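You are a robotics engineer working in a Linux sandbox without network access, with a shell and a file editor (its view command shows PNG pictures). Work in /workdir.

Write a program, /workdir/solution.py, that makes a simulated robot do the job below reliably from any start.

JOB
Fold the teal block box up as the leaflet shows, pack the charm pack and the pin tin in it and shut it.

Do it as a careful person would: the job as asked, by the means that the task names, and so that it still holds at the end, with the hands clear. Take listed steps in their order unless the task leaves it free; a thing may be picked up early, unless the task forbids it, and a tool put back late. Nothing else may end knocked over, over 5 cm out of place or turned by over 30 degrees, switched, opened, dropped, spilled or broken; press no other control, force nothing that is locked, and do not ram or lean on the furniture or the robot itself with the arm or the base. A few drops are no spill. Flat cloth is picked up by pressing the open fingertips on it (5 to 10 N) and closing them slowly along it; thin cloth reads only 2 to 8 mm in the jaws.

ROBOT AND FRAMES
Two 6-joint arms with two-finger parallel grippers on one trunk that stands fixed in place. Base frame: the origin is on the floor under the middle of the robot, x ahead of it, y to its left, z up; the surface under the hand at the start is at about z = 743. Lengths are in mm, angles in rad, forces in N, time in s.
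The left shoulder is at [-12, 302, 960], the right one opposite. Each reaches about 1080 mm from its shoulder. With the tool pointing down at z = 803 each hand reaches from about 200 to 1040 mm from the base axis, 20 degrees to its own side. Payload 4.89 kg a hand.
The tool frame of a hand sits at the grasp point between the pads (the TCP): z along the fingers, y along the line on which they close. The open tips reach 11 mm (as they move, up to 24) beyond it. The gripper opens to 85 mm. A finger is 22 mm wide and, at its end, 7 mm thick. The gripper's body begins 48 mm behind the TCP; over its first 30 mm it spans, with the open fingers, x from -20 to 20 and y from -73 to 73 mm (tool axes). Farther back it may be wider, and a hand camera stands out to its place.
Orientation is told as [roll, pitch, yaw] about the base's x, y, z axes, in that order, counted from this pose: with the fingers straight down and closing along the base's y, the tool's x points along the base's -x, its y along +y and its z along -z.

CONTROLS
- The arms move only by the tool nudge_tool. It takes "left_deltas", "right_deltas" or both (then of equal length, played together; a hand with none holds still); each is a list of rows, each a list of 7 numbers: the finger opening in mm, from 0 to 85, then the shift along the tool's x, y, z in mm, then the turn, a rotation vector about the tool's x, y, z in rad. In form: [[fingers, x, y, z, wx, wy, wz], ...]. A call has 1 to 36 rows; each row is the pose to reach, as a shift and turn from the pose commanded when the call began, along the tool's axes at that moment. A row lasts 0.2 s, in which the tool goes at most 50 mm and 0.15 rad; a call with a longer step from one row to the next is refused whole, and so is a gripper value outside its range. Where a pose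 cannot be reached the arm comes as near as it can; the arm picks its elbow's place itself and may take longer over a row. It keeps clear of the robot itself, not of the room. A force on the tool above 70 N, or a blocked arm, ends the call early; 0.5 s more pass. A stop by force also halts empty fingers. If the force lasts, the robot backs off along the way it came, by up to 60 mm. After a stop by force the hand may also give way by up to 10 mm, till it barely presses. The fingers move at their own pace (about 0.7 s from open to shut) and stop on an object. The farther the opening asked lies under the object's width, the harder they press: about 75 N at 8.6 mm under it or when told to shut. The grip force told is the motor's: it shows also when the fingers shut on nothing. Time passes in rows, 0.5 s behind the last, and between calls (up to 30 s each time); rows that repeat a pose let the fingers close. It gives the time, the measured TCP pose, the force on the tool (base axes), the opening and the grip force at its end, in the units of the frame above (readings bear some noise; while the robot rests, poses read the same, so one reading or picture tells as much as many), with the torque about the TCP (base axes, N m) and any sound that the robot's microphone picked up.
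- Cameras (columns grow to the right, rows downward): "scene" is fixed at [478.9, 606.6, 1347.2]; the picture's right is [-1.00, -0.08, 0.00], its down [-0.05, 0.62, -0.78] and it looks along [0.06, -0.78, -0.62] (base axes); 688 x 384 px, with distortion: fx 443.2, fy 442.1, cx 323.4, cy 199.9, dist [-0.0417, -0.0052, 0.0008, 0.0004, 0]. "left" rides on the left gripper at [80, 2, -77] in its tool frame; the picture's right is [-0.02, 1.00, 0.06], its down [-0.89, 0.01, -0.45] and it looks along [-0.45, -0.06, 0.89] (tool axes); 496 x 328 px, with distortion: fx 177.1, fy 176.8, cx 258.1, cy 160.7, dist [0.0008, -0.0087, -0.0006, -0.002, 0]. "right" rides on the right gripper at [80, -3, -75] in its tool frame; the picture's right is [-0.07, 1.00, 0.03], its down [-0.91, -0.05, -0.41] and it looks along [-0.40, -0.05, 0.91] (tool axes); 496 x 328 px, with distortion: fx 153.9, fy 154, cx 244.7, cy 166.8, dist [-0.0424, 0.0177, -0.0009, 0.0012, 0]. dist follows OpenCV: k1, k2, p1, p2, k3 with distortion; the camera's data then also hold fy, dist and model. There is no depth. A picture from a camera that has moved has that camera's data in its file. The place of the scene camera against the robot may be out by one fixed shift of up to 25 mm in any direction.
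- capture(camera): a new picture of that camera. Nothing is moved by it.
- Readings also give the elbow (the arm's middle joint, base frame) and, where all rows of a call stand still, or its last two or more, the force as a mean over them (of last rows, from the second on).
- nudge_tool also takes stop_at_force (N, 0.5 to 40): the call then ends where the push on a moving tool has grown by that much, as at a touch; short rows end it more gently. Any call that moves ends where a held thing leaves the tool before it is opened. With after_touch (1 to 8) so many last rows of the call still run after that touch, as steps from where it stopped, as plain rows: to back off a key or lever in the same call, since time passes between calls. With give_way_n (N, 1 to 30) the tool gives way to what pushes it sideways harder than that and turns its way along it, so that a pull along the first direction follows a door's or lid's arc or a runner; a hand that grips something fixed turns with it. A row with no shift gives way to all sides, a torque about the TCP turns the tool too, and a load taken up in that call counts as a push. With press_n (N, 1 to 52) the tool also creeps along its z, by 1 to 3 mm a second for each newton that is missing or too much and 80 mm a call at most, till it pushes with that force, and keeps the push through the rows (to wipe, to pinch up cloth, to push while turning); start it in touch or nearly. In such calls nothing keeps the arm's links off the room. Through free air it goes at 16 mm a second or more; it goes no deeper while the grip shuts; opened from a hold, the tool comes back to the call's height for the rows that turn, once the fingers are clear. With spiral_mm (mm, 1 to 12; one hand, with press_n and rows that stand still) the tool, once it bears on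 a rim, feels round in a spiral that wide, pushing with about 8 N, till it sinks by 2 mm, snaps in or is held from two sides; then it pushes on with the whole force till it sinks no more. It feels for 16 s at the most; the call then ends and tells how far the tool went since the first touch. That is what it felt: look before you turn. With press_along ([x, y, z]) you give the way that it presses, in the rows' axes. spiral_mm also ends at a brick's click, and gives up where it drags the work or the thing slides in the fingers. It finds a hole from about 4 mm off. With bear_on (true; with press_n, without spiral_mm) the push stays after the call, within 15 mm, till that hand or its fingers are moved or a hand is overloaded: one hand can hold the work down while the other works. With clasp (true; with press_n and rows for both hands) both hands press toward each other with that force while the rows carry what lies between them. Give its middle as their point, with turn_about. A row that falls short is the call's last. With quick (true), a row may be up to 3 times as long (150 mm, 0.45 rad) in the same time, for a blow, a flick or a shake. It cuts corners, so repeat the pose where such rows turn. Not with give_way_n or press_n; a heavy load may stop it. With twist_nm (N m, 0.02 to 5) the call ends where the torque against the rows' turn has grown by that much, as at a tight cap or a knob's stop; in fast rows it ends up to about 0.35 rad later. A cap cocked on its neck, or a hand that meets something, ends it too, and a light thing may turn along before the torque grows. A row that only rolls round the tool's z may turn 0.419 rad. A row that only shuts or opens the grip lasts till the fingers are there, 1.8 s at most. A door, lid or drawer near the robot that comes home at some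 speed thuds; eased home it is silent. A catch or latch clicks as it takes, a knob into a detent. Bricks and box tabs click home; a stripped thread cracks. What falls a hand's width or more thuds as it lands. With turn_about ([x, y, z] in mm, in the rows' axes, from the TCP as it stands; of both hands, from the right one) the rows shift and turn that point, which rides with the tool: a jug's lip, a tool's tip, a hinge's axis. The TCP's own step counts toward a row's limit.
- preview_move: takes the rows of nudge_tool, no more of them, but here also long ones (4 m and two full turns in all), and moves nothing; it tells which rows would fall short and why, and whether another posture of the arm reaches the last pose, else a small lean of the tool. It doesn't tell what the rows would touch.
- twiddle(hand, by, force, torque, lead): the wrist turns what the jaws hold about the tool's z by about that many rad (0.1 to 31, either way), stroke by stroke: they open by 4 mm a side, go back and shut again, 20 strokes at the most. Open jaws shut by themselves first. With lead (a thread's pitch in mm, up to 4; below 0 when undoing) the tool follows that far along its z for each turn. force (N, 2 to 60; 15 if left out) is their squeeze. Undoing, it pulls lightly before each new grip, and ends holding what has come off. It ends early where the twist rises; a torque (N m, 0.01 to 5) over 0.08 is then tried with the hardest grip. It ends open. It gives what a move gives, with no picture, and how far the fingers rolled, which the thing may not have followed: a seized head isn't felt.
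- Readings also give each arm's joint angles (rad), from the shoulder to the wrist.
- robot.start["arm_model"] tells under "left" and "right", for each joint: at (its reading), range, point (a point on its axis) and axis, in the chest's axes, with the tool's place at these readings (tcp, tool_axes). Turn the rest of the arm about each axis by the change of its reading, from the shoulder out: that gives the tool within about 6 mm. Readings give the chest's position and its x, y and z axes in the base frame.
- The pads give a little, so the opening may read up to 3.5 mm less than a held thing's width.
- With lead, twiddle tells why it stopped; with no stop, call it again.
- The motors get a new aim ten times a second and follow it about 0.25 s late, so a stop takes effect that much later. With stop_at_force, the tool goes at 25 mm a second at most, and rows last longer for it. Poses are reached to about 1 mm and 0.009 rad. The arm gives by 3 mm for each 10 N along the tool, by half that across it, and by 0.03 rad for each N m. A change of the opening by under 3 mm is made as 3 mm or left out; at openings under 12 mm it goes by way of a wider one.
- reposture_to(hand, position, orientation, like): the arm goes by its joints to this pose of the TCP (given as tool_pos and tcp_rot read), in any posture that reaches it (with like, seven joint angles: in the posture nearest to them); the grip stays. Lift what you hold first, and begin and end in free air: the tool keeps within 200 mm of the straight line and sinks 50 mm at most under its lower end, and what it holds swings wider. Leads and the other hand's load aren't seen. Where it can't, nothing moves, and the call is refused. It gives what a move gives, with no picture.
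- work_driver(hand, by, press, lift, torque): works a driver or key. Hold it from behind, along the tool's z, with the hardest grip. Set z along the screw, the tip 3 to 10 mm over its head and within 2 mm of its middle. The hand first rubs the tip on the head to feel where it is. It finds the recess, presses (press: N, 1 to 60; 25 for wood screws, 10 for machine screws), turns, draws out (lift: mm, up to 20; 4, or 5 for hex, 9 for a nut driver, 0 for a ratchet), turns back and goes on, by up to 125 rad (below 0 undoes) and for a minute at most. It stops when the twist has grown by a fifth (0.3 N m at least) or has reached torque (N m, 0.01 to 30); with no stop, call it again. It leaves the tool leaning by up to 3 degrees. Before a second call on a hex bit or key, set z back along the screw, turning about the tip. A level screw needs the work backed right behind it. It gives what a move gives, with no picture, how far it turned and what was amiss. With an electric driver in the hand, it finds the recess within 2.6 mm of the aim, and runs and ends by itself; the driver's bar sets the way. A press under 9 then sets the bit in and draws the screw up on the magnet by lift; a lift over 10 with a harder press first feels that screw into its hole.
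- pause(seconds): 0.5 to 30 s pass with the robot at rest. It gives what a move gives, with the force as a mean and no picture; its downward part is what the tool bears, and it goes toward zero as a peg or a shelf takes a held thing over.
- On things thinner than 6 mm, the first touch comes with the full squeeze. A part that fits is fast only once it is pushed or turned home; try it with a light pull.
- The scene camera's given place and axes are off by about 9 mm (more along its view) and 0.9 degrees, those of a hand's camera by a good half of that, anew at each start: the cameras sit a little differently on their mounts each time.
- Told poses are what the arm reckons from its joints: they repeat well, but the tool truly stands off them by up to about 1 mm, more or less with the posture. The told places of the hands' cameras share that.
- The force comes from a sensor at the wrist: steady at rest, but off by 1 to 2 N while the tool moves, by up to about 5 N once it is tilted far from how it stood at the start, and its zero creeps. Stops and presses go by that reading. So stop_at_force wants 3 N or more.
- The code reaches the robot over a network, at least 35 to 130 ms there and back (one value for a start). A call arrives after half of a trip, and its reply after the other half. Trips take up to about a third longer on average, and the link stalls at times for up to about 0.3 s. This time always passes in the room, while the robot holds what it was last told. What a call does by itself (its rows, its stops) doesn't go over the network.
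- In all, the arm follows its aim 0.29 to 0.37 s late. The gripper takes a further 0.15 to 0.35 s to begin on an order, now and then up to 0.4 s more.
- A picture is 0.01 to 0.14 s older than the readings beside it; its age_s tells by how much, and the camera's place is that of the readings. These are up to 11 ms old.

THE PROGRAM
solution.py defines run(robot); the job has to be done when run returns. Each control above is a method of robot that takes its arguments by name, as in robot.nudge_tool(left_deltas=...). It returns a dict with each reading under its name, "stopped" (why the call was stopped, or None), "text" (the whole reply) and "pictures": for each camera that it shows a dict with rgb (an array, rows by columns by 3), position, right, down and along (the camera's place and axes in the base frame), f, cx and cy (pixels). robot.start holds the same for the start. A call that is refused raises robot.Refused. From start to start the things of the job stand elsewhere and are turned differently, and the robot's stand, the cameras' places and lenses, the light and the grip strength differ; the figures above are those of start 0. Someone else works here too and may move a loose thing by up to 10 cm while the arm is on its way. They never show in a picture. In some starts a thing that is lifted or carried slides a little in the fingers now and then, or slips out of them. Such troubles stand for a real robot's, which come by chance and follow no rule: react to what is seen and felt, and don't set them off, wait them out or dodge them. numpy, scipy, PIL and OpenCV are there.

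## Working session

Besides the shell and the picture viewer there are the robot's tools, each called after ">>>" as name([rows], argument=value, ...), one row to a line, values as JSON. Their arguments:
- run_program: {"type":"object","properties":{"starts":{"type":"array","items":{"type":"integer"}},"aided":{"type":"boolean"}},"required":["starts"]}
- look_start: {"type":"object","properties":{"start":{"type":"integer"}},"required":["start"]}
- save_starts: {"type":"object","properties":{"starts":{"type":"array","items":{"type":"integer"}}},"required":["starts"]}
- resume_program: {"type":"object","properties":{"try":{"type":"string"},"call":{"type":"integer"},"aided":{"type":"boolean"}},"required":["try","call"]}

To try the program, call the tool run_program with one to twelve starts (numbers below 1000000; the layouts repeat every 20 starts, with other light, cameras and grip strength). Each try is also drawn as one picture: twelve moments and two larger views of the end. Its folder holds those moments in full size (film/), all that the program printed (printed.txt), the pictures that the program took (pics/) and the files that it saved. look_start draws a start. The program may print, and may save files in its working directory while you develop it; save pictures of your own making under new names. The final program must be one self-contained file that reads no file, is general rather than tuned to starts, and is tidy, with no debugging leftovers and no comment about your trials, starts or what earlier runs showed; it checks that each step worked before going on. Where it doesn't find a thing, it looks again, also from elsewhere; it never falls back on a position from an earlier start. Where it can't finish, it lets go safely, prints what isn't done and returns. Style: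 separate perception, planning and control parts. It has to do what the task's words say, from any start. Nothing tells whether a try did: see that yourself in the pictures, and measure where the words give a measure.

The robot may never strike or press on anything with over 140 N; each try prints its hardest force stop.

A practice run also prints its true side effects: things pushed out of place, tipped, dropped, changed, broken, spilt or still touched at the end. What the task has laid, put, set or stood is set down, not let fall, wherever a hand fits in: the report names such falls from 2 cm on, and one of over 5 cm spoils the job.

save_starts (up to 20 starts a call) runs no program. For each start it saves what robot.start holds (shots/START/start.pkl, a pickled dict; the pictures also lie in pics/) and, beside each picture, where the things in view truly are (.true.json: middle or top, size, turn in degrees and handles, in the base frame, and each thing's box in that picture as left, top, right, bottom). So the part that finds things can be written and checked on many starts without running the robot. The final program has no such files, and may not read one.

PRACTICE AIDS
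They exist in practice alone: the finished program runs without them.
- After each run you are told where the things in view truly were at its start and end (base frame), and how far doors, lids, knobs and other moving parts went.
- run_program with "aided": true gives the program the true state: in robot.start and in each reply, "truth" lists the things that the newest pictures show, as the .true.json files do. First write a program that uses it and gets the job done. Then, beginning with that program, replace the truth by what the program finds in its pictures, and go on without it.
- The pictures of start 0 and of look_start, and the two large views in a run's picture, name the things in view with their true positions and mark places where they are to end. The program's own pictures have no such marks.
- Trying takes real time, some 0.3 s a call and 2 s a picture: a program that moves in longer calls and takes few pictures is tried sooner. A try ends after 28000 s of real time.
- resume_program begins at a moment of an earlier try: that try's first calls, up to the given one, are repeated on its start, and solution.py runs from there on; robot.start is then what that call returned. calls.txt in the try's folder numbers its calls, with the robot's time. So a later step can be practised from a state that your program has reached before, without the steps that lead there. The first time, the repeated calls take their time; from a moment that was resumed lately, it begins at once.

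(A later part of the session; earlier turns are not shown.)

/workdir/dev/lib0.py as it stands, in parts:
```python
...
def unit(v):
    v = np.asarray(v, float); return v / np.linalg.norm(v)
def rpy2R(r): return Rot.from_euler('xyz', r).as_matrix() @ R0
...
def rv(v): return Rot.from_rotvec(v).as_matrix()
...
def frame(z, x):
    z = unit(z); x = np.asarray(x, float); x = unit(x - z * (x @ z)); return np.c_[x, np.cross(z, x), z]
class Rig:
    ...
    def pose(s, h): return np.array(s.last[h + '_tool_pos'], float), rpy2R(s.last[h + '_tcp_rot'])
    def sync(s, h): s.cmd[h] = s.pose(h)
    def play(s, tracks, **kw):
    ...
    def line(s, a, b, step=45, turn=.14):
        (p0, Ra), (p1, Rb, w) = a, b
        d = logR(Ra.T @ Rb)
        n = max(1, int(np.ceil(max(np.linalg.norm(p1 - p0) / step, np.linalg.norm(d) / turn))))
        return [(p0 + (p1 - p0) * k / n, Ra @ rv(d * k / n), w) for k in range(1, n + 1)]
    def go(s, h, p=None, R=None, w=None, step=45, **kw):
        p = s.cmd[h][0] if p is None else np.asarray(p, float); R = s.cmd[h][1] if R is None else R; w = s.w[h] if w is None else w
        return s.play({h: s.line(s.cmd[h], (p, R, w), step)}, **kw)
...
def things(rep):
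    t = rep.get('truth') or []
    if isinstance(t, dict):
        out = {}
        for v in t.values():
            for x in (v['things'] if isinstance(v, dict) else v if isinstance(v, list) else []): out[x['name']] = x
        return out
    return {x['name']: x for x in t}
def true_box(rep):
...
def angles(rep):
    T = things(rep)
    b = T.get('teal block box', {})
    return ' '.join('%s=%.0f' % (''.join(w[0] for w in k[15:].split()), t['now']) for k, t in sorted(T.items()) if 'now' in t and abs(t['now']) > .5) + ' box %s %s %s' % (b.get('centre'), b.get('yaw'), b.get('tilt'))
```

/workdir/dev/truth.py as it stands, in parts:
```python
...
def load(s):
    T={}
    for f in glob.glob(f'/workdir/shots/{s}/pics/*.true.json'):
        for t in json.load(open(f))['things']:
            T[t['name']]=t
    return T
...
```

>>> run_program(starts=[2], aided=true)

```text
start 2: the program ran to its end; ended at 63 s after 32 calls; force stops 0; side effects: kit lid is still touched; picture: runs/006_start2/film.png
truly, at the start (base frame, mm): teal block box middle [627.0, 39.0, 746.0], turned 6.0 degrees; charm pack middle [602.0, -243.0, 754.0], turned -57.0 degrees; teal block box inside top [627.0, 41.0, 748.0], turned 6.0 degrees; pin tin middle [761.0, -264.0, 756.0], turned 27.0 degrees; teal block box left back ear middle [507.0, 139.0, 746.0], turned to 0.0 degrees (shut 90.0, open 0.0); teal block box back wall middle [614.0, 152.0, 746.0], turned to -0.0 degrees (shut 90.0, open 0.0); teal block box left side middle [520.0, 27.0, 746.0], turned to -0.0 degrees (shut 90.0, open 0.0); teal block box left lid wing middle [505.0, 252.0, 746.0], turned to 0.0 degrees (shut 90.0, open 0.0); teal block box lid middle [602.0, 259.0, 746.0], turned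 to 0.0 degrees (shut 90.0, open 0.0); purple-edged project board middle [629.0, 41.0, 740.0], turned -85.0 degrees; teal block box right back ear middle [722.0, 163.0, 746.0], turned to 0.0 degrees (shut 90.0, open 0.0); teal block box right lid wing middle [699.0, 274.0, 746.0], turned to 0.0 degrees (shut 90.0, open 0.0); teal block box right side middle [735.0, 52.0, 746.0], turned to -0.0 degrees (shut 90.0, open 0.0); teal block box left front ear middle [532.0, -84.0, 746.0], turned to -0.0 degrees (shut 90.0, open 0.0); teal block box lid flap middle [591.0, 362.0, 746.0], turned to 0.0 degrees (shut 90.0, open 0.0); teal block box front wall middle [640.0, -73.0, 746.0], turned to -0.0 degrees (shut 90.0, open 0.0)
truly, at the end (base frame, mm): teal block box middle [629.0, 41.0, 746.0], turned 6.0 degrees; charm pack middle [602.0, -243.0, 754.0], turned -57.0 degrees; teal block box lid middle [605.0, 261.0, 746.0], turned to 0.0 degrees (shut 90.0, open 0.0); teal block box left lid wing middle [507.0, 254.0, 749.0], turned to 7.1 degrees (shut 90.0, open 0.0); teal block box right lid wing middle [701.0, 275.0, 746.0], turned to 0.1 degrees (shut 90.0, open 0.0); teal block box lid flap middle [594.0, 363.0, 746.0], turned to 0.1 degrees (shut 90.0, open 0.0); teal block box back wall middle [616.0, 153.0, 746.0], turned to -0.0 degrees (shut 90.0, open 0.0); teal block box right back ear middle [724.0, 164.0, 746.0], turned to 0.0 degrees (shut 90.0, open 0.0); teal block box left back ear middle [509.0, 141.0, 746.0], turned to -0.0 degrees (shut 90.0, open 0.0); purple-edged project board middle [630.0, 41.0, 740.0], turned -85.0 degrees; teal block box right side middle [736.0, 52.0, 746.0], turned to 0.0 degrees (shut 90.0, open 0.0); teal block box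 left side middle [521.0, 29.0, 746.0], turned to -0.0 degrees (shut 90.0, open 0.0); block box leaflet middle [921.0, 97.0, 868.0], turned -86.0 degrees; teal block box front wall middle [641.0, -72.0, 746.0], turned to 0.0 degrees (shut 90.0, open 0.0); teal block box right front ear middle [748.0, -59.0, 746.0], turned to 0.0 degrees (shut 90.0, open 0.0); teal block box inner wall middle [647.0, -131.0, 746.0], turned to -0.0 degrees (shut 90.0, open 0.0)
truly, parts that move: teal block box left back ear turns from 90 (shut) to 0 (open) degrees: 0 at the start, 0 to 0 on the way, -0 at the end; teal block box back wall turns from 90 (shut) to 0 (open) degrees: -0 at the start, -0 to -0 on the way, -0 at the end; teal block box left side turns from 90 (shut) to 0 (open) degrees: -0 at the start, -0 to -0 on the way, -0 at the end; teal block box left lid wing turns from 90 (shut) to 0 (open) degrees: 0 at the start, 0 to 7.1 on the way, 7.1 at the end; teal block box lid turns from 90 (shut) to 0 (open) degrees: 0 at the start, 0 to 0 on the way, 0 at the end; teal block box right back ear turns from 90 (shut) to 0 (open) degrees: 0 at the start, 0 to 0 on the way, 0 at the end; teal block box right lid wing turns from 90 (shut) to 0 (open) degrees: 0 at the start, 0 to 0.1 on the way, 0.1 at the end; teal block box right side turns from 90 (shut) to 0 (open) degrees: -0 at the start, -0 to -0 on the way, 0 at the end
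hold [ 34.4 240.2   6.7] F [-9.2 -5.9 32.4]  box [627.0, 40.0, 746.0] 6.0 0
STOP stopped in row 8 (left hand): the force on the tool changed by as much as w
touch [-135.8  239.9   -0.7] F [-1.3  0.6  2.1]  box [627.0, 40.0, 746.0] 6.0 0
edge [-125.2  239.9   -0.2] F [-10.6   0.5   4.3]  box [628.0, 40.0, 746.0] 6.0 0
chest axes: [[1.0, 0.0, 0.0012], [0.0, 1.0, 0.0005], [-0.0012, -0.0005, 1.0]]
lift [-114.3  239.9   28. ] F [-0.5  0.4 -0.5] llw=7 box [628.0, 40.0, 746.0] 6.0 0
90 [-85.  240.3  38.7] F [ 0.3  0.4 -0.3] llw=7 box [628.0, 40.0, 746.0] 6.0 0
a 120 [-65.9 240.4  34.7] F [-0.1  0.1  0.2] llw=7 box [628.0, 40.0, 746.0] 6.0 0
a 150 [-51.7 240.5  21.1] F [-0.2  0.5  0.5] llw=7 box [628.0, 40.0, 746.0] 6.0 0
a 60 [-104.1  240.    32.9] F [0.1 0.3 0. ] llw=7 box [628.0, 40.0, 746.0] 6.0 0
a 165 [-47.5 239.9  12.4] F [ 0.7  0.2 -0.1] llw=7 box [628.0, 40.0, 746.0] 6.0 0
a 60 [-103.8  240.    32.8] F [ 1.3 -0.  -0.4] llw=7 box [628.0, 41.0, 746.0] 6.0 0
a 172 [-46.3 240.1   7.5] F [0.5 0.5 0.2] llw=7 box [629.0, 41.0, 746.0] 6.0 0
a 180 [-45.8 240.3   2.7] F [0.6 0.3 0.7] llw=7 box [629.0, 41.0, 746.0] 6.0 0
a 60 [-104.1  240.2   32.9] F [0.7 0.5 0.5] llw=7 box [629.0, 41.0, 746.0] 6.0 0
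```

```bash
cd /workdir && cat > dev/vis0.py <<'EOF'
import numpy as np, cv2
def project(c, P):
    d = np.asarray(P, float) - c['position']
    z = d @ c['along']; x = d @ c['right'] / z; y = d @ c['down'] / z
    k1, k2, p1, p2, k3 = c['dist']; r2 = x * x + y * y; s = 1 + k1 * r2 + k2 * r2 ** 2 + k3 * r2 ** 3
    return np.stack([c['f'] * (x * s + 2 * p1 * x * y + p2 * (r2 + 2 * x * x)) + c['cx'], c['fy'] * (y * s + p1 * (r2 + 2 * y * y) + 2 * p2 * x * y) + c['cy']], -1)
def rectify(c, o, ex, ey, xr, yr, s, grid=10):
    X, Y = np.meshgrid(np.arange(xr[0], xr[1], 1 / s), np.arange(yr[0], yr[1], 1 / s))
    q = project(c, o + X[..., None] * ex + Y[..., None] * ey).astype(np.float32)
    im = cv2.remap(c['rgb'][..., ::-1].copy(), q[..., 0], q[..., 1], cv2.INTER_CUBIC)
    im = (255 * (im / 255.) ** .6).astype(np.uint8)
    for x in range(int(np.ceil(xr[0] / grid) * grid), xr[1], grid):
        for y in range(int(np.ceil(yr[0] / grid) * grid), yr[1], grid):
            cv2.circle(im, (int((x - xr[0]) * s), int((y - yr[0]) * s)), 1, (0, 0, 255) if x % 50 and y % 50 else (0, 255, 255), -1)
            if x % 50 == 0 and y % 50 == 0: cv2.putText(im, '%d,%d' % (x, y), (int((x - xr[0]) * s) + 2, int((y - yr[0]) * s) - 2), 0, .35, (0, 255, 255), 1)
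    return im
EOF
python3 - <<'EOF'
import sys; sys.path.insert(0,'/workdir/dev')
from lib0 import *; from vis0 import *
shots,o,B=pickle.load(open('/workdir/runs/006_start2/shots.pkl','rb'))
ims=[rectify(shots[i][0],o+[0,0,2.5],B[:,1],B[:,0],r,(-145,10),3.4) for i,r in ((0,(-210,-20)),(1,(-20,160)),(2,(160,355)))]
top=np.hstack(ims)
gs=[]
for i in (3,4,5):
    c,l=shots[i]; p=np.array(l['right_tool_pos']); R=rpy2R(l['right_tcp_rot'])
    gs.append(rectify(c,p,R[:,0] if i==3 else R[:,1],R[:,2],(-80,110) if i==3 else (-85,85),(-150,35),3.4))
bot=np.hstack(gs)
M=np.zeros((top.shape[0]+bot.shape[0],max(top.shape[1],bot.shape[1]),3),np.uint8); M[:top.shape[0],:top.shape[1]]=top; M[top.shape[0]:,:bot.shape[1]]=bot
cv2.imwrite('/workdir/dev/m1.png',M)
EOF
```

```text
(no output)
```

View /workdir/dev/m1.png

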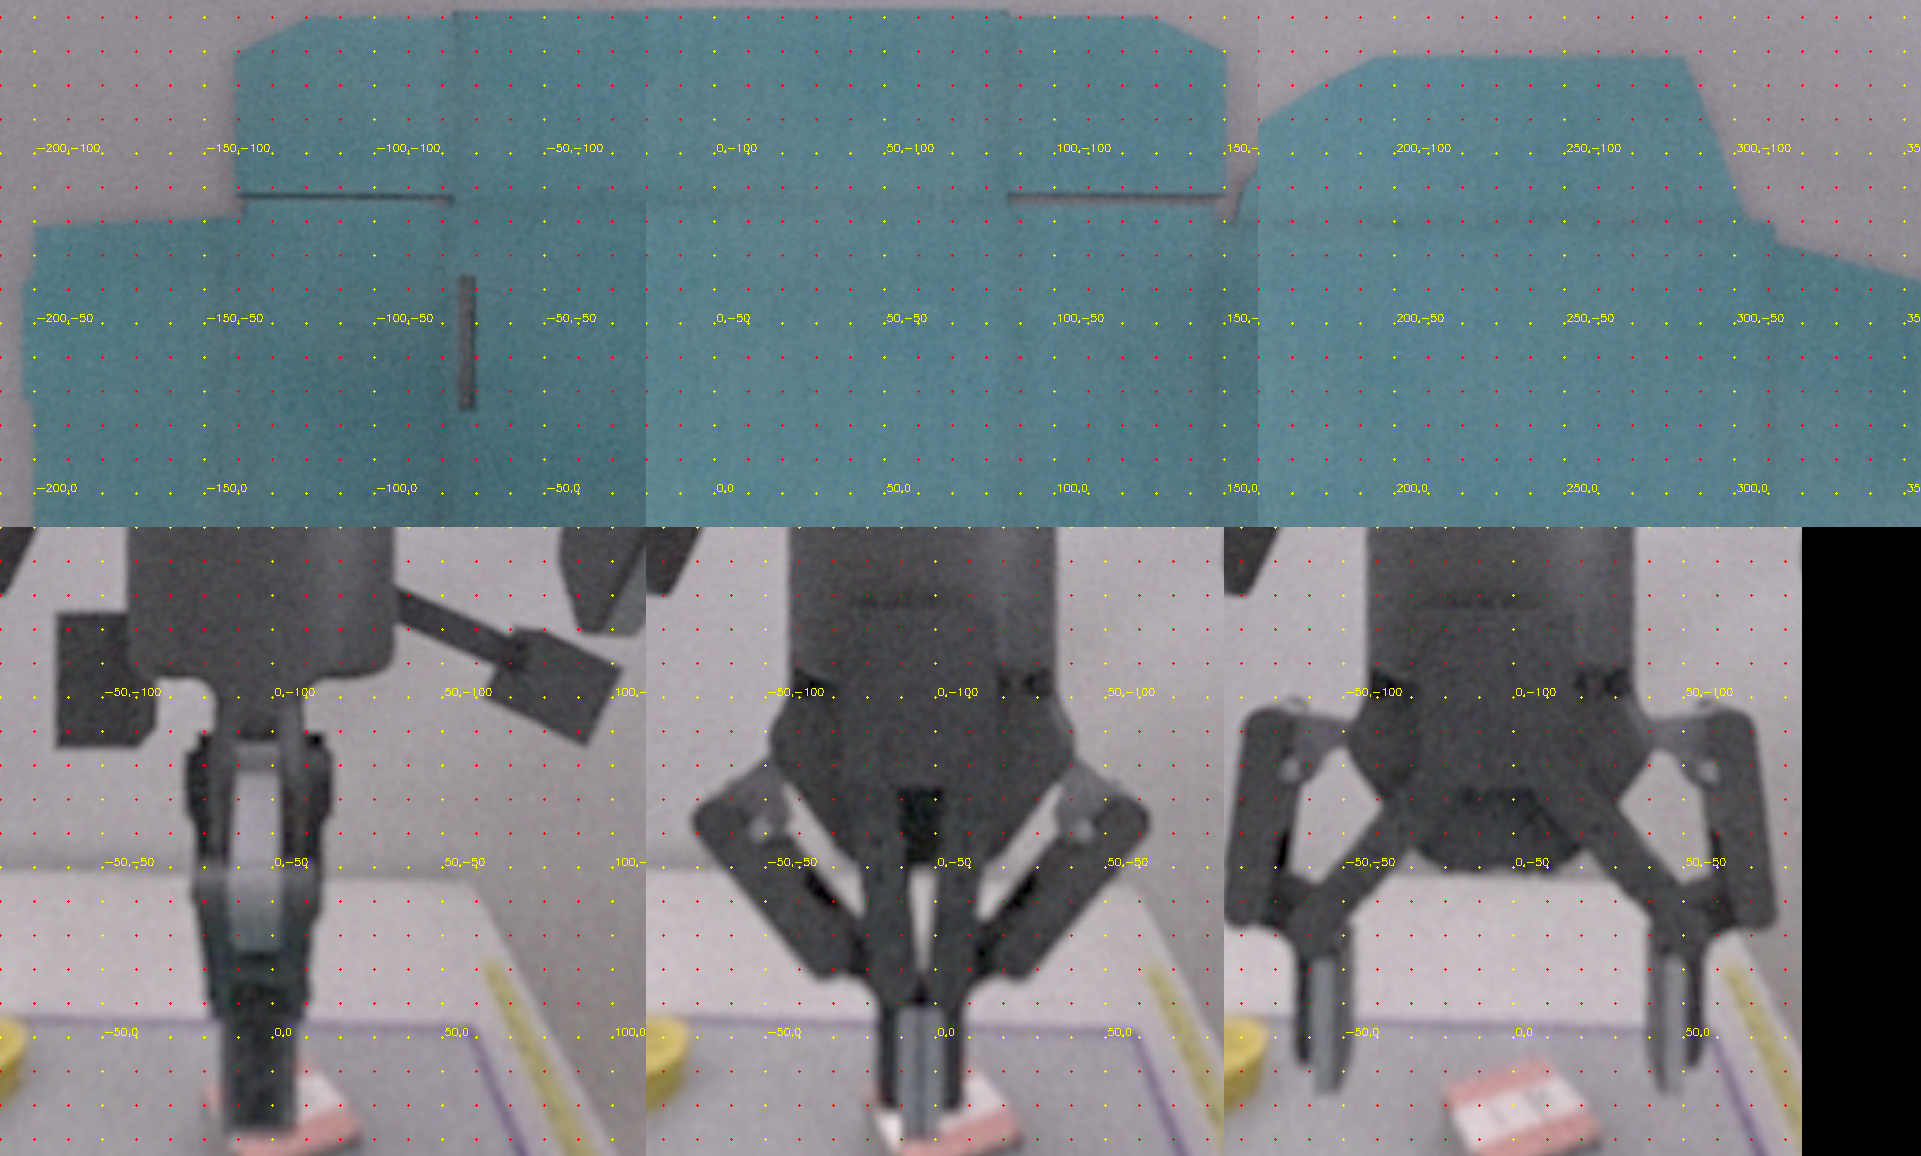

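```bash
cd /workdir && sed -n 12,23p runs/006_start2/calls.txt | tr '\n' ';' && cat > dev/e5.py <<'EOF'
def run(robot):
    g = Rig(robot)
    o, B = true_box(robot.start)
    W = lambda u, v, z: o + B @ np.array([u, v, z], float)
    def rep(tag, h='left'):
        p, R = g.pose(h); print(tag, B.T @ (p + R[:, 2] * 24 - o), 'F', B.T @ np.array(g.last[h + '_force']), things(g.last).get('teal block box left lid wing', {}).get('now'))
    RL = B @ frame([0, 0, -1], [0, 1, 0])
    T = lambda u, v, z: W(u, v, z + 24)
    V = 240
    robot.capture(camera='left')
    z0 = (B.T @ (g.pose('left')[0] - o))[2] - 24
    g.go('left', T(-134, V, z0 + .5))
    push = dict(press_n=16, press_along=list(RL.T @ B @ [1., 0, 0]))
    g.play({'left': [g.cmd['left'] + (0,)] * 5}, **push); rep('edge')
    p = g.cmd['left'][0]
    r = robot.pause(seconds=.5); g.last = r; rep('pause')
    for a in np.radians([2, 4, 7, 10, 14, 18, 23, 28]):
        g.play({'left': [(p + B @ [44 * (1 - np.cos(a)), 0, 44 * np.sin(a)], RL, 0)] * 2}); rep('lift')
    g.sync('left')
    g.go('left', T(-134, V, 20)); rep('back')
    g.go('left', T(-130, V, z0 + 1)); rep('down')
    g.play({'left': [g.cmd['left'] + (0,)] * 5}, **push); rep('edge')
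    g.sync('left')
    def P(a, r=38):
        a = np.radians(a); return T(-77 - 7 - r * np.cos(a) - 1.5 * np.sin(a), V, z0 + 1.5 + r * np.sin(a) - 1.5 * np.cos(a))
    def arc(a0, a1):
        n = int(abs(a1 - a0) / 8) + 1
        g.play({'left': [(P(a), RL, 0) for a in np.linspace(a0, a1, n + 1)[1:]] + [(P(a1), RL, 0)] * 2}); rep('a %d' % a1)
    g.go('left', P(90, 25), step=4); rep('90')
    seq = [90, 120, 150, 60, 165, 60, 172, 180, 60]
    for a0, a1 in zip(seq, seq[1:]): arc(a0, a1)
EOF
cat dev/lib0.py dev/e5.py > solution.py
```

```text
12 17.2 s nudge_tool;13 17.2 s capture;14 19.6 s nudge_tool;15 22.1 s nudge_tool;16 23.2 s nudge_tool;17 25.0 s nudge_tool;18 27.4 s nudge_tool;19 29.6 s nudge_tool;20 30.5 s nudge_tool;21 32.2 s nudge_tool;22 35.5 s nudge_tool;23 35.6 s capture;
```

>>> resume_program(try="006_start2", call=18, aided=true)

```text
start 2: the program ran to its end; ended at 71 s after 24 calls; force stops 0; side effects: kit lid is still touched; picture: runs/007_start2/film.png
truly, at the start (base frame, mm): teal block box middle [627.0, 39.0, 746.0], turned 6.0 degrees; charm pack middle [602.0, -243.0, 754.0], turned -57.0 degrees; teal block box inside top [627.0, 41.0, 748.0], turned 6.0 degrees; pin tin middle [761.0, -264.0, 756.0], turned 27.0 degrees; teal block box left back ear middle [507.0, 139.0, 746.0], turned to 0.0 degrees (shut 90.0, open 0.0); teal block box back wall middle [614.0, 152.0, 746.0], turned to -0.0 degrees (shut 90.0, open 0.0); teal block box left side middle [520.0, 27.0, 746.0], turned to -0.0 degrees (shut 90.0, open 0.0); teal block box left lid wing middle [505.0, 252.0, 746.0], turned to 0.0 degrees (shut 90.0, open 0.0); teal block box lid middle [602.0, 259.0, 746.0], turned to 0.0 degrees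 (shut 90.0, open 0.0); purple-edged project board middle [629.0, 41.0, 740.0], turned -85.0 degrees; teal block box right back ear middle [722.0, 163.0, 746.0], turned to 0.0 degrees (shut 90.0, open 0.0); teal block box right lid wing middle [699.0, 274.0, 746.0], turned to 0.0 degrees (shut 90.0, open 0.0); teal block box right side middle [735.0, 52.0, 746.0], turned to -0.0 degrees (shut 90.0, open 0.0); teal block box left front ear middle [532.0, -84.0, 746.0], turned to -0.0 degrees (shut 90.0, open 0.0); teal block box lid flap middle [591.0, 362.0, 746.0], turned to 0.0 degrees (shut 90.0, open 0.0); teal block box front wall middle [640.0, -73.0, 746.0], turned to -0.0 degrees (shut 90.0, open 0.0)
truly, at the end (base frame, mm): teal block box middle [629.0, 41.0, 746.0], turned 6.0 degrees; teal block box lid middle [605.0, 261.0, 746.0], turned to 0.0 degrees (shut 90.0, open 0.0); teal block box right lid wing middle [701.0, 275.0, 746.0], turned to 0.1 degrees (shut 90.0, open 0.0); teal block box left lid wing middle [507.0, 254.0, 746.0], turned to 0.0 degrees (shut 90.0, open 0.0); teal block box lid flap middle [593.0, 363.0, 746.0], turned to 0.1 degrees (shut 90.0, open 0.0); teal block box back wall middle [616.0, 153.0, 746.0], turned to -0.0 degrees (shut 90.0, open 0.0); teal block box right back ear middle [724.0, 164.0, 746.0], turned to 0.0 degrees (shut 90.0, open 0.0); teal block box left back ear middle [509.0, 141.0, 746.0], turned to -0.0 degrees (shut 90.0, open 0.0); purple-edged project board middle [630.0, 41.0, 740.0], turned -85.0 degrees; teal block box right side middle [736.0, 53.0, 746.0], turned to 0.0 degrees (shut 90.0, open 0.0); teal block box left side middle [521.0, 29.0, 746.0], turned to -0.0 degrees (shut 90.0, open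 0.0); block box leaflet middle [921.0, 97.0, 868.0], turned -86.0 degrees; teal block box front wall middle [641.0, -72.0, 746.0], turned to 0.0 degrees (shut 90.0, open 0.0); teal block box right front ear middle [748.0, -59.0, 746.0], turned to 0.0 degrees (shut 90.0, open 0.0); teal block box inner wall middle [647.0, -131.0, 746.0], turned to -0.0 degrees (shut 90.0, open 0.0)
truly, parts that move: teal block box left back ear turns from 90 (shut) to 0 (open) degrees: 0 at the start, 0 to 0 on the way, -0 at the end; teal block box back wall turns from 90 (shut) to 0 (open) degrees: -0 at the start, -0 to -0 on the way, -0 at the end; teal block box left side turns from 90 (shut) to 0 (open) degrees: -0 at the start, -0 to -0 on the way, -0 at the end; teal block box left lid wing turns from 90 (shut) to 0 (open) degrees: 0 at the start, 0 to 0 on the way, 0 at the end; teal block box lid turns from 90 (shut) to 0 (open) degrees: 0 at the start, 0 to 0 on the way, 0 at the end; teal block box right back ear turns from 90 (shut) to 0 (open) degrees: 0 at the start, 0 to 0 on the way, 0 at the end; teal block box right lid wing turns from 90 (shut) to 0 (open) degrees: 0 at the start, 0 to 0.1 on the way, 0.1 at the end; teal block box right side turns from 90 (shut) to 0 (open) degrees: -0 at the start, -0 to -0 on the way, 0 at the end
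edge [-111.   239.6    4.7] F [ 0.4  0.5 -0.8] 0.0
pause [-111.   239.7    4.7] F [ 0.2  0.2 -0.8] 0.0
lift [-110.6  239.7    6.6] F [-0.4  0.4 -0.5] 0.0
lift [-110.3  239.7    7.9] F [-0.2  0.3 -0.9] 0.0
lift [-109.8  239.6    9.5] F [-0.2  0.6 -0.5] 0.0
lift [-109.6  240.    12.2] F [-0.4  0.4 -0.8] 0.0
lift [-109.   239.9   15. ] F [ 0.6  0.4 -0.6] 0.0
lift [-108.8  240.1   18.3] F [ 0.4  0.8 -0.7] 0.0
lift [-107.2  239.3   22. ] F [ 0.1  0.1 -0.9] 0.0
lift [-105.5  239.5   25.3] F [ 0.7  0.5 -0.9] 0.0
back [-134.1  240.3   20.3] F [0.2 0.3 0.1] 0.0
down [-130.3  240.     5.6] F [0.3 0.2 0.1] 0.0
edge [-106.6  239.8    5. ] F [-0.5  0.5  0.5] 0.0
90 [-85.7 240.1  31.1] F [ 0.5  0.3 -0.9] 0.0
a 120 [-66.3 240.8  39.9] F [-0.  -0.1 -0.5] 0.0
a 150 [-51.8 240.4  26.6] F [0.2 0.3 0.1] 0.0
a 60 [-104.3  240.2   38.5] F [ 1.4  0.5 -0.5] 0.0
a 165 [-47.8 240.6  17.7] F [ 0.5  0.5 -0.3] 0.0
a 60 [-104.8  240.4   38.5] F [ 0.9  0.2 -0.7] 0.0
a 172 [-46.7 240.8  12.7] F [-0.6  0.3  0. ] 0.0
a 180 [-46.3 240.9   8.2] F [ 0.3  0.7 -0.6] 0.0
a 60 [-104.5  240.2   38.8] F [ 0.9  1.2 -0.6] 0.0
```

>>> resume_program(try="006_start2", call=19, aided=true)

```text
start 2: the program ran to its end; ended at 74 s after 24 calls; force stops 0; side effects: kit lid is still touched; picture: runs/008_start2/film.png
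truly, at the start (base frame, mm): teal block box middle [627.0, 39.0, 746.0], turned 6.0 degrees; charm pack middle [602.0, -243.0, 754.0], turned -57.0 degrees; teal block box inside top [627.0, 41.0, 748.0], turned 6.0 degrees; pin tin middle [761.0, -264.0, 756.0], turned 27.0 degrees; teal block box left back ear middle [507.0, 139.0, 746.0], turned to 0.0 degrees (shut 90.0, open 0.0); teal block box back wall middle [614.0, 152.0, 746.0], turned to -0.0 degrees (shut 90.0, open 0.0); teal block box left side middle [520.0, 27.0, 746.0], turned to -0.0 degrees (shut 90.0, open 0.0); teal block box left lid wing middle [505.0, 252.0, 746.0], turned to 0.0 degrees (shut 90.0, open 0.0); teal block box lid middle [602.0, 259.0, 746.0], turned to 0.0 degrees (shut 90.0, open 0.0); purple-edged project board middle [629.0, 41.0, 740.0], turned -85.0 degrees; teal block box right back ear middle [722.0, 163.0, 746.0], turned to 0.0 degrees (shut 90.0, open 0.0); teal block box right lid wing middle [699.0, 274.0, 746.0], turned to 0.0 degrees (shut 90.0, open 0.0); teal block box right side middle [735.0, 52.0, 746.0], turned to -0.0 degrees (shut 90.0, open 0.0); teal block box left front ear middle [532.0, -84.0, 746.0], turned to -0.0 degrees (shut 90.0, open 0.0); teal block box lid flap middle [591.0, 362.0, 746.0], turned to 0.0 degrees (shut 90.0, open 0.0); teal block box front wall middle [640.0, -73.0, 746.0], turned to -0.0 degrees (shut 90.0, open 0.0)
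truly, at the end (base frame, mm): teal block box middle [632.0, 41.0, 746.0], turned 6.0 degrees; charm pack middle [602.0, -243.0, 754.0], turned -57.0 degrees; teal block box lid middle [608.0, 261.0, 746.0], turned to 0.1 degrees (shut 90.0, open 0.0); teal block box left lid wing middle [533.0, 256.0, 767.0], turned to 95.2 degrees (shut 90.0, open 0.0); teal block box right lid wing middle [705.0, 275.0, 746.0], turned to 0.2 degrees (shut 90.0, open 0.0); teal block box lid flap middle [597.0, 364.0, 746.0], turned to 0.2 degrees (shut 90.0, open 0.0); teal block box back wall middle [620.0, 153.0, 746.0], turned to -0.1 degrees (shut 90.0, open 0.0); teal block box right back ear middle [727.0, 164.0, 746.0], turned to 0.0 degrees (shut 90.0, open 0.0); teal block box left back ear middle [512.0, 141.0, 746.0], turned to -0.0 degrees (shut 90.0, open 0.0); purple-edged project board middle [630.0, 41.0, 740.0], turned -85.0 degrees; teal block box right side middle [739.0, 52.0, 746.0], turned to 0.0 degrees (shut 90.0, open 0.0); teal block box left side middle [524.0, 29.0, 746.0], turned to 0.0 degrees (shut 90.0, open 0.0); block box leaflet middle [921.0, 97.0, 868.0], turned -86.0 degrees; teal block box front wall middle [644.0, -72.0, 746.0], turned to 0.0 degrees (shut 90.0, open 0.0); teal block box right front ear middle [751.0, -60.0, 746.0], turned to 0.0 degrees (shut 90.0, open 0.0); teal block box inner wall middle [650.0, -131.0, 746.0], turned to -0.0 degrees (shut 90.0, open 0.0)
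truly, parts that move: teal block box left back ear turns from 90 (shut) to 0 (open) degrees: 0 at the start, 0 to 0 on the way, -0 at the end; teal block box back wall turns from 90 (shut) to 0 (open) degrees: -0 at the start, -0.1 to -0 on the way, -0.1 at the end; teal block box left side turns from 90 (shut) to 0 (open) degrees: -0 at the start, -0 to -0 on the way, 0 at the end; teal block box left lid wing turns from 90 (shut) to 0 (open) degrees: 0 at the start, 0 to 172 on the way, 95.2 at the end; teal block box lid turns from 90 (shut) to 0 (open) degrees: 0 at the start, 0 to 0.1 on the way, 0.1 at the end; teal block box right back ear turns from 90 (shut) to 0 (open) degrees: 0 at the start, 0 to 0 on the way, 0 at the end; teal block box right lid wing turns from 90 (shut) to 0 (open) degrees: 0 at the start, 0 to 0.2 on the way, 0.2 at the end; teal block box right side turns from 90 (shut) to 0 (open) degrees: -0 at the start, -0 to -0 on the way, 0 at the end
edge [-119.7  239.5    2.1] F [-6.  -0.3  7.3] -0.0
pause [-119.6  239.6    2.1] F [-5.7 -0.2  7.3] -0.0
lift [-118.1  239.6    2.3] F [-1.1  0.6  2.3] 0.0
lift [-117.6  239.8    2.8] F [-0.3  1.2 -0.3] 0.0
lift [-117.2  239.9    5.2] F [ 0.5  0.2 -0.6] 0.0
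lift [-117.2  239.8    7.7] F [ 0.3  0.5 -1.2] 0.0
lift [-116.6  239.9   10.1] F [ 0.6  0.4 -1. ] 0.0
lift [-116.3  240.    13.1] F [1.1 0.5 0.2] 0.0
lift [-114.9  240.3   16.6] F [-0.1  0.3 -1.3] 0.0
lift [-112.8  239.8   20.7] F [ 0.1  0.3 -0.5] 0.0
back [-134.1  240.    19.8] F [ 1.  -0.  -0.6] 0.0
down [-130.4  239.9    0.6] F [0.2 0.4 0.3] 0.0
edge [-124.3  239.7   -0.7] F [-14.8  -0.3   1.7] 0.0
90 [-82.9 240.1  43.1] F [-15.4   1.2  42.8] 75.9
a 120 [-59.3 239.9  42.8] F [ 1.1 -0.3 14.4] 108.6
a 150 [-46.4 240.9  24.4] F [-1.4  1.   2.9] 141.5
a 60 [-99.4 240.5  34.7] F [ 0.2 -0.3  2.5] 61.5
a 165 [-41.2 240.9  15.9] F [-0.5  0.5  3.5] 156.7
a 60 [-99.1 240.2  35.5] F [-0.7  0.9  3. ] 66.7
a 172 [-40.3 240.7  11.6] F [0.7 0.7 3.6] 164.0
a 180 [-39.5 240.8   6.5] F [-0.2  0.5  4.7] 172.0
a 60 [-99.4 240.8  33.8] F [ 1.   0.3 -0.6] 95.2
```

```bash
cd /workdir
cat > dev/lib1.py <<'EOF'
def tipz(w): return np.sqrt(57.5 ** 2 - (w / 2 - 5.7) ** 2) - 33
def sind(a): return np.sin(np.radians(a))
def cosd(a): return np.cos(np.radians(a))
def ori(yaw, lu=0, lv=0):
    """yaw: direction of tool x in box frame (deg from +u); lean of the body toward +u, +v in deg"""
    return rv(np.radians([-lv, lu, 0])) @ frame([0, 0, -1], [cosd(yaw), sind(yaw), 0])
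class X(Rig):
    def __init__(s, robot, dz=-.7):
        super().__init__(robot); s.dz = dz; s.T = {}; s.locate(robot.start)
    def locate(s, rep=None):
        T = things(rep or s.last); A = []; Bm = []
        piv = {'back wall': (0, 86.5), 'front wall': (0, -86.5), 'left side': (-81.5, 0), 'right side': (81.5, 0)}
        if abs(T.get('teal block box back wall', {}).get('now', 9)) < 1: piv['lid'] = (0, 139.6)
        for n, uv in piv.items():
            if 'teal block box ' + n in T: A.append(uv); Bm.append(T['teal block box ' + n]['pivot'][:2])
        b = T['teal block box']; A.append((0, 0)); Bm.append(b['centre'][:2])
        A = np.array(A, float); Bm = np.array(Bm); a = A - A.mean(0); c = Bm - Bm.mean(0)
        th = np.arctan2((a[:, 0] * c[:, 1] - a[:, 1] * c[:, 0]).sum(), (a * c).sum())
        s.B = rv([0, 0, th]); s.o = np.r_[Bm.mean(0) - s.B[:2, :2] @ A.mean(0), b['foot_top_z'][0] + s.dz]
    def P(s, tip, R, w): return (s.o + s.B @ (np.array(tip, float) - R[:, 2] * tipz(w)), s.B @ R, w)
    def tip(s, h, cmd=False):
        p, R = s.cmd[h] if cmd else s.pose(h); return s.B.T @ (p + R[:, 2] * tipz(s.w[h]) - s.o)
    def rot(s, h): return s.B.T @ s.cmd[h][1]
    def F(s, h): return s.B.T @ np.array(s.last[h + '_force'])
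    def track(s, h, pts, step=45):
        cur = s.cmd[h]; R = s.rot(h); w = s.w[h]; out = []
        for q in pts:
            st = step
            if isinstance(q, dict): R = q.get('R', R); w = q.get('w', w); st = q.get('step', step); q = q['p']
            t = s.P(q, R, w); out += s.line(cur, t, st); cur = t[:2]
        return out
    def path(s, h, *pts, step=45, **kw): return s.play({h: s.track(h, pts, step)}, **kw)
    def press(s, h, n, d=(0, 0, -1), rows=3, **kw):
        r = s.play({h: [s.cmd[h] + (s.w[h],)] * rows}, press_n=n, press_along=[float(x) for x in s.cmd[h][1].T @ s.B @ unit(d)], **kw)
        s.sync(h); return r
    def hold(s, h, u, v, R, n=35):
        t = s.tip(h); low = 11 * abs(R[2, 0]) + 7 * abs(R[2, 1])
        s.path(h, dict(p=(t[0], t[1], max(t[2], 90))), dict(p=(u, v, 90), R=R, w=0), (u, v, 5 + low)); s.press(h, n, bear_on=True)
    def rep(s, tag, h): 
        print(tag, s.tip(h), 'F', s.F(h), angles(s.last), [l for l in s.last['text'].split('\n') if 'click' in l or 'sound' in l] or '')
EOF
cat > dev/e6.py <<'EOF'
def lift(g, h, sg, hinge, L, V, R, pre=4):
    t = g.tip(h)
    g.path(h, (t[0], t[1], max(t[2], 90)), dict(p=(sg * (hinge + L + 13), V, 90), R=R, w=0), (sg * (hinge + L + 13), V, 3))
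    g.path(h, (sg * (hinge + L + 13), V, -3), step=1, stop_at_force=3); g.rep('touch', h)
    z0 = g.tip(h)[2] - .7
    r = L - pre
    g.path(h, (sg * (hinge + L + 12), V, z0), (sg * (hinge + r + 6), V, z0), step=4); g.rep('edge', h)
    g.path(h, *[(sg * (hinge + r * cosd(a) + 6), V, z0 + r * sind(a)) for a in (10, 25, 40)]); g.rep('lift', h)
    g.path(h, (sg * (hinge + L + 24), V, 30), (sg * (hinge + L + 24), V, 3)); g.rep('rest', h)
    return z0 + .7
def run(robot):
    g = X(robot)
    for sg in (-1, 1):
        g.hold('left', -sg * 30, 45, ori(90, -sg * 15, 18))
        V = -40
        z0 = lift(g, 'right', sg, 81.5, 53.5, V, ori(-90))
        def P(a, r=42): return (sg * (81.5 + 7 + r * cosd(a) + 1.5 * sind(a)), V, z0 + 1.5 + r * sind(a) - 1.5 * cosd(a))
        g.path('right', (sg * 143, V, 4), (sg * 134, V, 16), (sg * 118, V, 30), P(90), step=10); g.rep('90', 'right')
        a0 = 90
        for a1 in (135, 150, 160, 168) if sg < 0 else (160,):
            g.path('right', *[P(a) for a in np.linspace(a0, a1, 6)], P(a1), P(a1)); g.rep('a %d' % a1, 'right')
            g.path('right', *[P(a, 38) for a in np.linspace(a1, 90, 5)], (sg * 135, V, 35)); g.rep('rest', 'right')
    robot.capture(camera='right')
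EOF
cat dev/lib0.py dev/lib1.py dev/e6.py > solution.py
```

```text
(no output)
```

>>> run_program(starts=[2], aided=true)

```text
start 2: the program ran to its end; ended at 57 s after 27 calls; force stops 0; side effects: kit is still touched; kit left side is still touched; picture: runs/009_start2/film.png
truly, at the start (base frame, mm): teal block box middle [627.0, 39.0, 746.0], turned 6.0 degrees; charm pack middle [602.0, -243.0, 754.0], turned -57.0 degrees; teal block box inside top [627.0, 41.0, 748.0], turned 6.0 degrees; pin tin middle [761.0, -264.0, 756.0], turned 27.0 degrees; teal block box left back ear middle [507.0, 139.0, 746.0], turned to 0.0 degrees (shut 90.0, open 0.0); teal block box back wall middle [614.0, 152.0, 746.0], turned to -0.0 degrees (shut 90.0, open 0.0); teal block box left side middle [520.0, 27.0, 746.0], turned to -0.0 degrees (shut 90.0, open 0.0); teal block box left lid wing middle [505.0, 252.0, 746.0], turned to 0.0 degrees (shut 90.0, open 0.0); teal block box lid middle [602.0, 259.0, 746.0], turned to 0.0 degrees (shut 90.0, open 0.0); purple-edged project board middle [629.0, 41.0, 740.0], turned -85.0 degrees; teal block box right back ear middle [722.0, 163.0, 746.0], turned to 0.0 degrees (shut 90.0, open 0.0); teal block box right lid wing middle [699.0, 274.0, 746.0], turned to 0.0 degrees (shut 90.0, open 0.0); teal block box right side middle [735.0, 52.0, 746.0], turned to -0.0 degrees (shut 90.0, open 0.0); teal block box left front ear middle [532.0, -84.0, 746.0], turned to -0.0 degrees (shut 90.0, open 0.0); teal block box lid flap middle [591.0, 362.0, 746.0], turned to 0.0 degrees (shut 90.0, open 0.0); teal block box front wall middle [640.0, -73.0, 746.0], turned to -0.0 degrees (shut 90.0,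 open 0.0)
truly, at the end (base frame, mm): teal block box middle [626.0, 38.0, 746.0], turned 6.0 degrees; charm pack middle [602.0, -243.0, 754.0], turned -57.0 degrees; teal block box inside top [626.0, 40.0, 748.0], turned 6.0 degrees; pin tin middle [762.0, -264.0, 756.0], turned 27.0 degrees; teal block box right side middle [714.0, 48.0, 772.0], turned to 74.5 degrees (shut 90.0, open 0.0); teal block box left side middle [540.0, 29.0, 772.0], turned to 79.8 degrees (shut 90.0, open 0.0); purple-edged project board middle [630.0, 41.0, 740.0], turned -85.0 degrees; teal block box back wall middle [614.0, 151.0, 746.0], turned to 0.4 degrees (shut 90.0, open 0.0); teal block box left back ear middle [516.0, 137.0, 770.0], turned to -26.4 degrees (shut 90.0, open 0.0); teal block box right front ear middle [728.0, -64.0, 771.0], turned to -6.0 degrees (shut 90.0, open 0.0); teal block box right back ear middle [705.0, 160.0, 771.0], turned to -6.0 degrees (shut 90.0, open 0.0); teal block box front wall middle [638.0, -74.0, 746.0], turned to 0.1 degrees (shut 90.0, open 0.0); block box leaflet middle [921.0, 97.0, 868.0], turned -86.0 degrees; teal block box lid middle [603.0, 258.0, 746.0], turned to -0.5 degrees (shut 90.0, open 0.0); teal block box left front ear middle [538.0, -81.0, 770.0], turned to -27.0 degrees (shut 90.0, open 0.0); teal block box wall top middle [641.0, -104.0, 746.0], turned to 0.0 degrees (shut 90.0, open 0.0)
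truly, parts that move: teal block box left back ear turns from 90 (shut) to 0 (open) degrees: 0 at the start, -57.8 to 0 on the way, -26.4 at the end; teal block box back wall turns from 90 (shut) to 0 (open) degrees: -0 at the start, -0 to 0.4 on the way, 0.4 at the end; teal block box left side turns from 90 (shut) to 0 (open) degrees: -0 at the start, -0 to 155.7 on the way, 79.8 at the end; teal block box left lid wing turns from 90 (shut) to 0 (open) degrees: 0 at the start, 0 to 0.2 on the way, 0.2 at the end; teal block box lid turns from 90 (shut) to 0 (open) degrees: 0 at the start, -0.5 to 0 on the way, -0.5 at the end; teal block box right back ear turns from 90 (shut) to 0 (open) degrees: 0 at the start, -19.2 to 0 on the way, -6 at the end; teal block box right lid wing turns from 90 (shut) to 0 (open) degrees: 0 at the start, 0 to 0 on the way, 0 at the end; teal block box right side turns from 90 (shut) to 0 (open) degrees: -0 at the start, -0 to 143.8 on the way, 74.5 at the end
STOP stopped in row 6 (right hand): the force on the tool changed by as much as 
touch [-149.4  -40.2   -0.2] F [ 0.   0.3 -0.5]  box [628.0, 39.0, 746.0] 6.0 0 
edge [-139.3  -39.5   -0.2] F [-7.3  0.4  2.5]  box [628.0, 39.0, 746.0] 6.0 0 
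lift [-129.1  -39.7   29.8] F [-9.5 -0.7  0. ] ls=35 box [628.0, 39.0, 746.0] 6.0 0 
rest [-157.4  -40.2    2.3] F [-0.5 -0.1 -0.5] ls=12 box [628.0, 39.0, 746.0] 6.0 0 
90 [-89.7 -40.1  42.1] F [-3.6  0.  -2.7] ls=94 box [629.0, 40.0, 746.0] 6.0 0 
a 135 [-59.8 -39.9  31.8] F [-3.2 -0.3  0.4] ls=132 box [629.0, 40.0, 746.0] 6.0 0 
rest [-133.8  -40.2   34.8] F [ 0.6  0.4 -0.5] ls=68 box [629.0, 40.0, 746.0] 6.0 0 
a 150 [-53.1 -40.   25.8] F [-7.3 -1.5  5.7] lbe=-15 lfe=-15 ls=142 box [629.0, 40.0, 746.0] 6.0 0 
rest [-133.5  -40.4   34.6] F [ 0.2  0.3 -0.5] lbe=-2 lfe=-2 ls=76 box [629.0, 40.0, 746.0] 6.0 0 
a 160 [-50.1 -39.6  22. ] F [-9.9 -1.3 13.2] lbe=-30 lfe=-30 ls=148 box [629.0, 40.0, 746.0] 6.0 0 
rest [-133.8  -40.5   34.6] F [ 0.2  0.3 -0.8] lbe=-13 lfe=-13 ls=81 box [629.0, 40.0, 746.0] 6.0 0 
a 168 [-48.  -39.9  17.4] F [-8.4 -2.4 13.1] lbe=-58 lfe=-58 ls=156 box [629.0, 40.0, 746.0] 6.0 0 
rest [-133.5  -40.    34.9] F [ 0.8  0.  -0.2] lbe=-32 lfe=-32 ls=86 box [629.0, 40.0, 746.0] 6.0 0 
STOP stopped in row 6 (right hand): the force on the tool changed by as much as 
touch [149.3 -39.7  -0.3] F [ 0.1  0.1 -0.2] lbe=-30 lfe=-30 ls=81 box [628.0, 40.0, 746.0] 6.0 0 
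edge [140.  -40.4  -0.4] F [ 8.  -0.6  0.2] lbe=-29 lfe=-29 ls=81 box [628.0, 39.0, 746.0] 6.0 0 
lift [128.7 -41.4  30.9] F [ 8.3 -1.1 -0.3] lbe=-29 lfe=-28 ls=80 rs=35 box [627.0, 38.0, 746.0] 6.0 0 
rest [159.4 -40.    2.9] F [-0.6  0.2 -0.1] lbe=-28 lfe=-28 ls=80 rs=12 box [627.0, 39.0, 746.0] 6.0 0 
90 [ 92.  -40.2  48. ] F [4.5 0.4 7.4] lbe=-27 lfe=-27 ls=80 rs=89 box [626.0, 38.0, 746.0] 6.0 0 
a 160 [ 52.  -39.7  25.1] F [ 2.6  0.9 12.7] lbe=-27 lfe=-27 ls=80 rbe=-19 rfe=-19 rs=144 box [626.0, 38.0, 746.0] 6.0 0 
rest [134.6 -39.8  34.4] F [-0.1  0.3 -0.4] lbe=-26 lfe=-27 ls=80 rbe=-6 rfe=-6 rs=74 box [626.0, 38.0, 746.0] 6.0 0
```

```bash
cd /workdir
cat > dev/e7.py <<'EOF'
def ear(g, h, sg, sv, s, gap=12):
    R = ori(90 * sv, sg * (90 - s), 0)
    n = np.array([-sg * sind(s), 0, cosd(s)]); up = np.array([sg * cosd(s), 0, sind(s)]); t = np.array([0, sv, 0.]); H = np.array([sg * 81.5, sv * 83.1, 1.5])
    w = 50; r = 38
    def P(th, hh=30):
        c = r * sind(th) - 1.5 * cosd(th) - (12.5 if th < 90 else 6 if th == 90 else 0)
        return H + n * (c - w / 2) + t * (r * cosd(th) + 11 + 1.5 * sind(th)) + up * hh
    p = g.tip(h)
    E = H + n * (gap / 2 - 1.5) - t * 29 + up * 30
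    g.path(h, (p[0], p[1], max(p[2], 80)), dict(p=P(-45, 80), R=R, w=w), P(-45), *[P(a) for a in (-15, 15, 45, 70, 90, 115, 140)], E); g.rep('swept', h)
    g.path(h, dict(p=E, w=gap), E, E); g.rep('pinch %.1f' % g.last[h + '_width'], h)
    g.path(h, dict(p=E, w=w), E, E, E + up * 50); g.rep('free', h)
def run(robot):
    g = X(robot)
    g.path('right', (135, -40, 90), (100, -150, 100))
    g.hold('left', 0, 30, ori(90, 0, 20), 20)
    ear(g, 'right', 1, -1, 78); ear(g, 'right', -1, -1, 85)
    g.path('left', (0, 30, 90), (0, 150, 100))
    g.hold('right', 0, -30, ori(-90, 0, -20), 20)
    ear(g, 'left', 1, 1, 78); ear(g, 'left', -1, 1, 85)
    g.path('right', (0, -30, 100), (0, -200, 100))
    g.hold('left', 0, 20, ori(90, 0, 22), 35)
    robot.capture(camera='left'); g.locate()
    h = 'right'; R = ori(180); U = 0; L = 111
    g.path(h, dict(p=(U, -86.5 - L - 14, 90), R=R, w=0), (U, -86.5 - L - 14, 3))
    g.path(h, (U, -86.5 - L - 14, -3), step=1, stop_at_force=3)
    z0 = g.tip(h)[2] - .7; r = L - 4
    g.path(h, (U, -86.5 - L - 13, z0), (U, -86.5 - r - 6, z0), step=4); g.rep('edge', h)
    g.path(h, *[(U, -86.5 - r * cosd(a) - 6, z0 + r * sind(a)) for a in (6, 16, 26, 36)]); g.rep('lift', h)
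    g.path(h, (U, -215, 55), (U, -220, 6)); g.rep('rest', h)
    robot.capture(camera='scene')
EOF
cat dev/lib0.py dev/lib1.py dev/e7.py > solution.py
```

```text
(no output)
```

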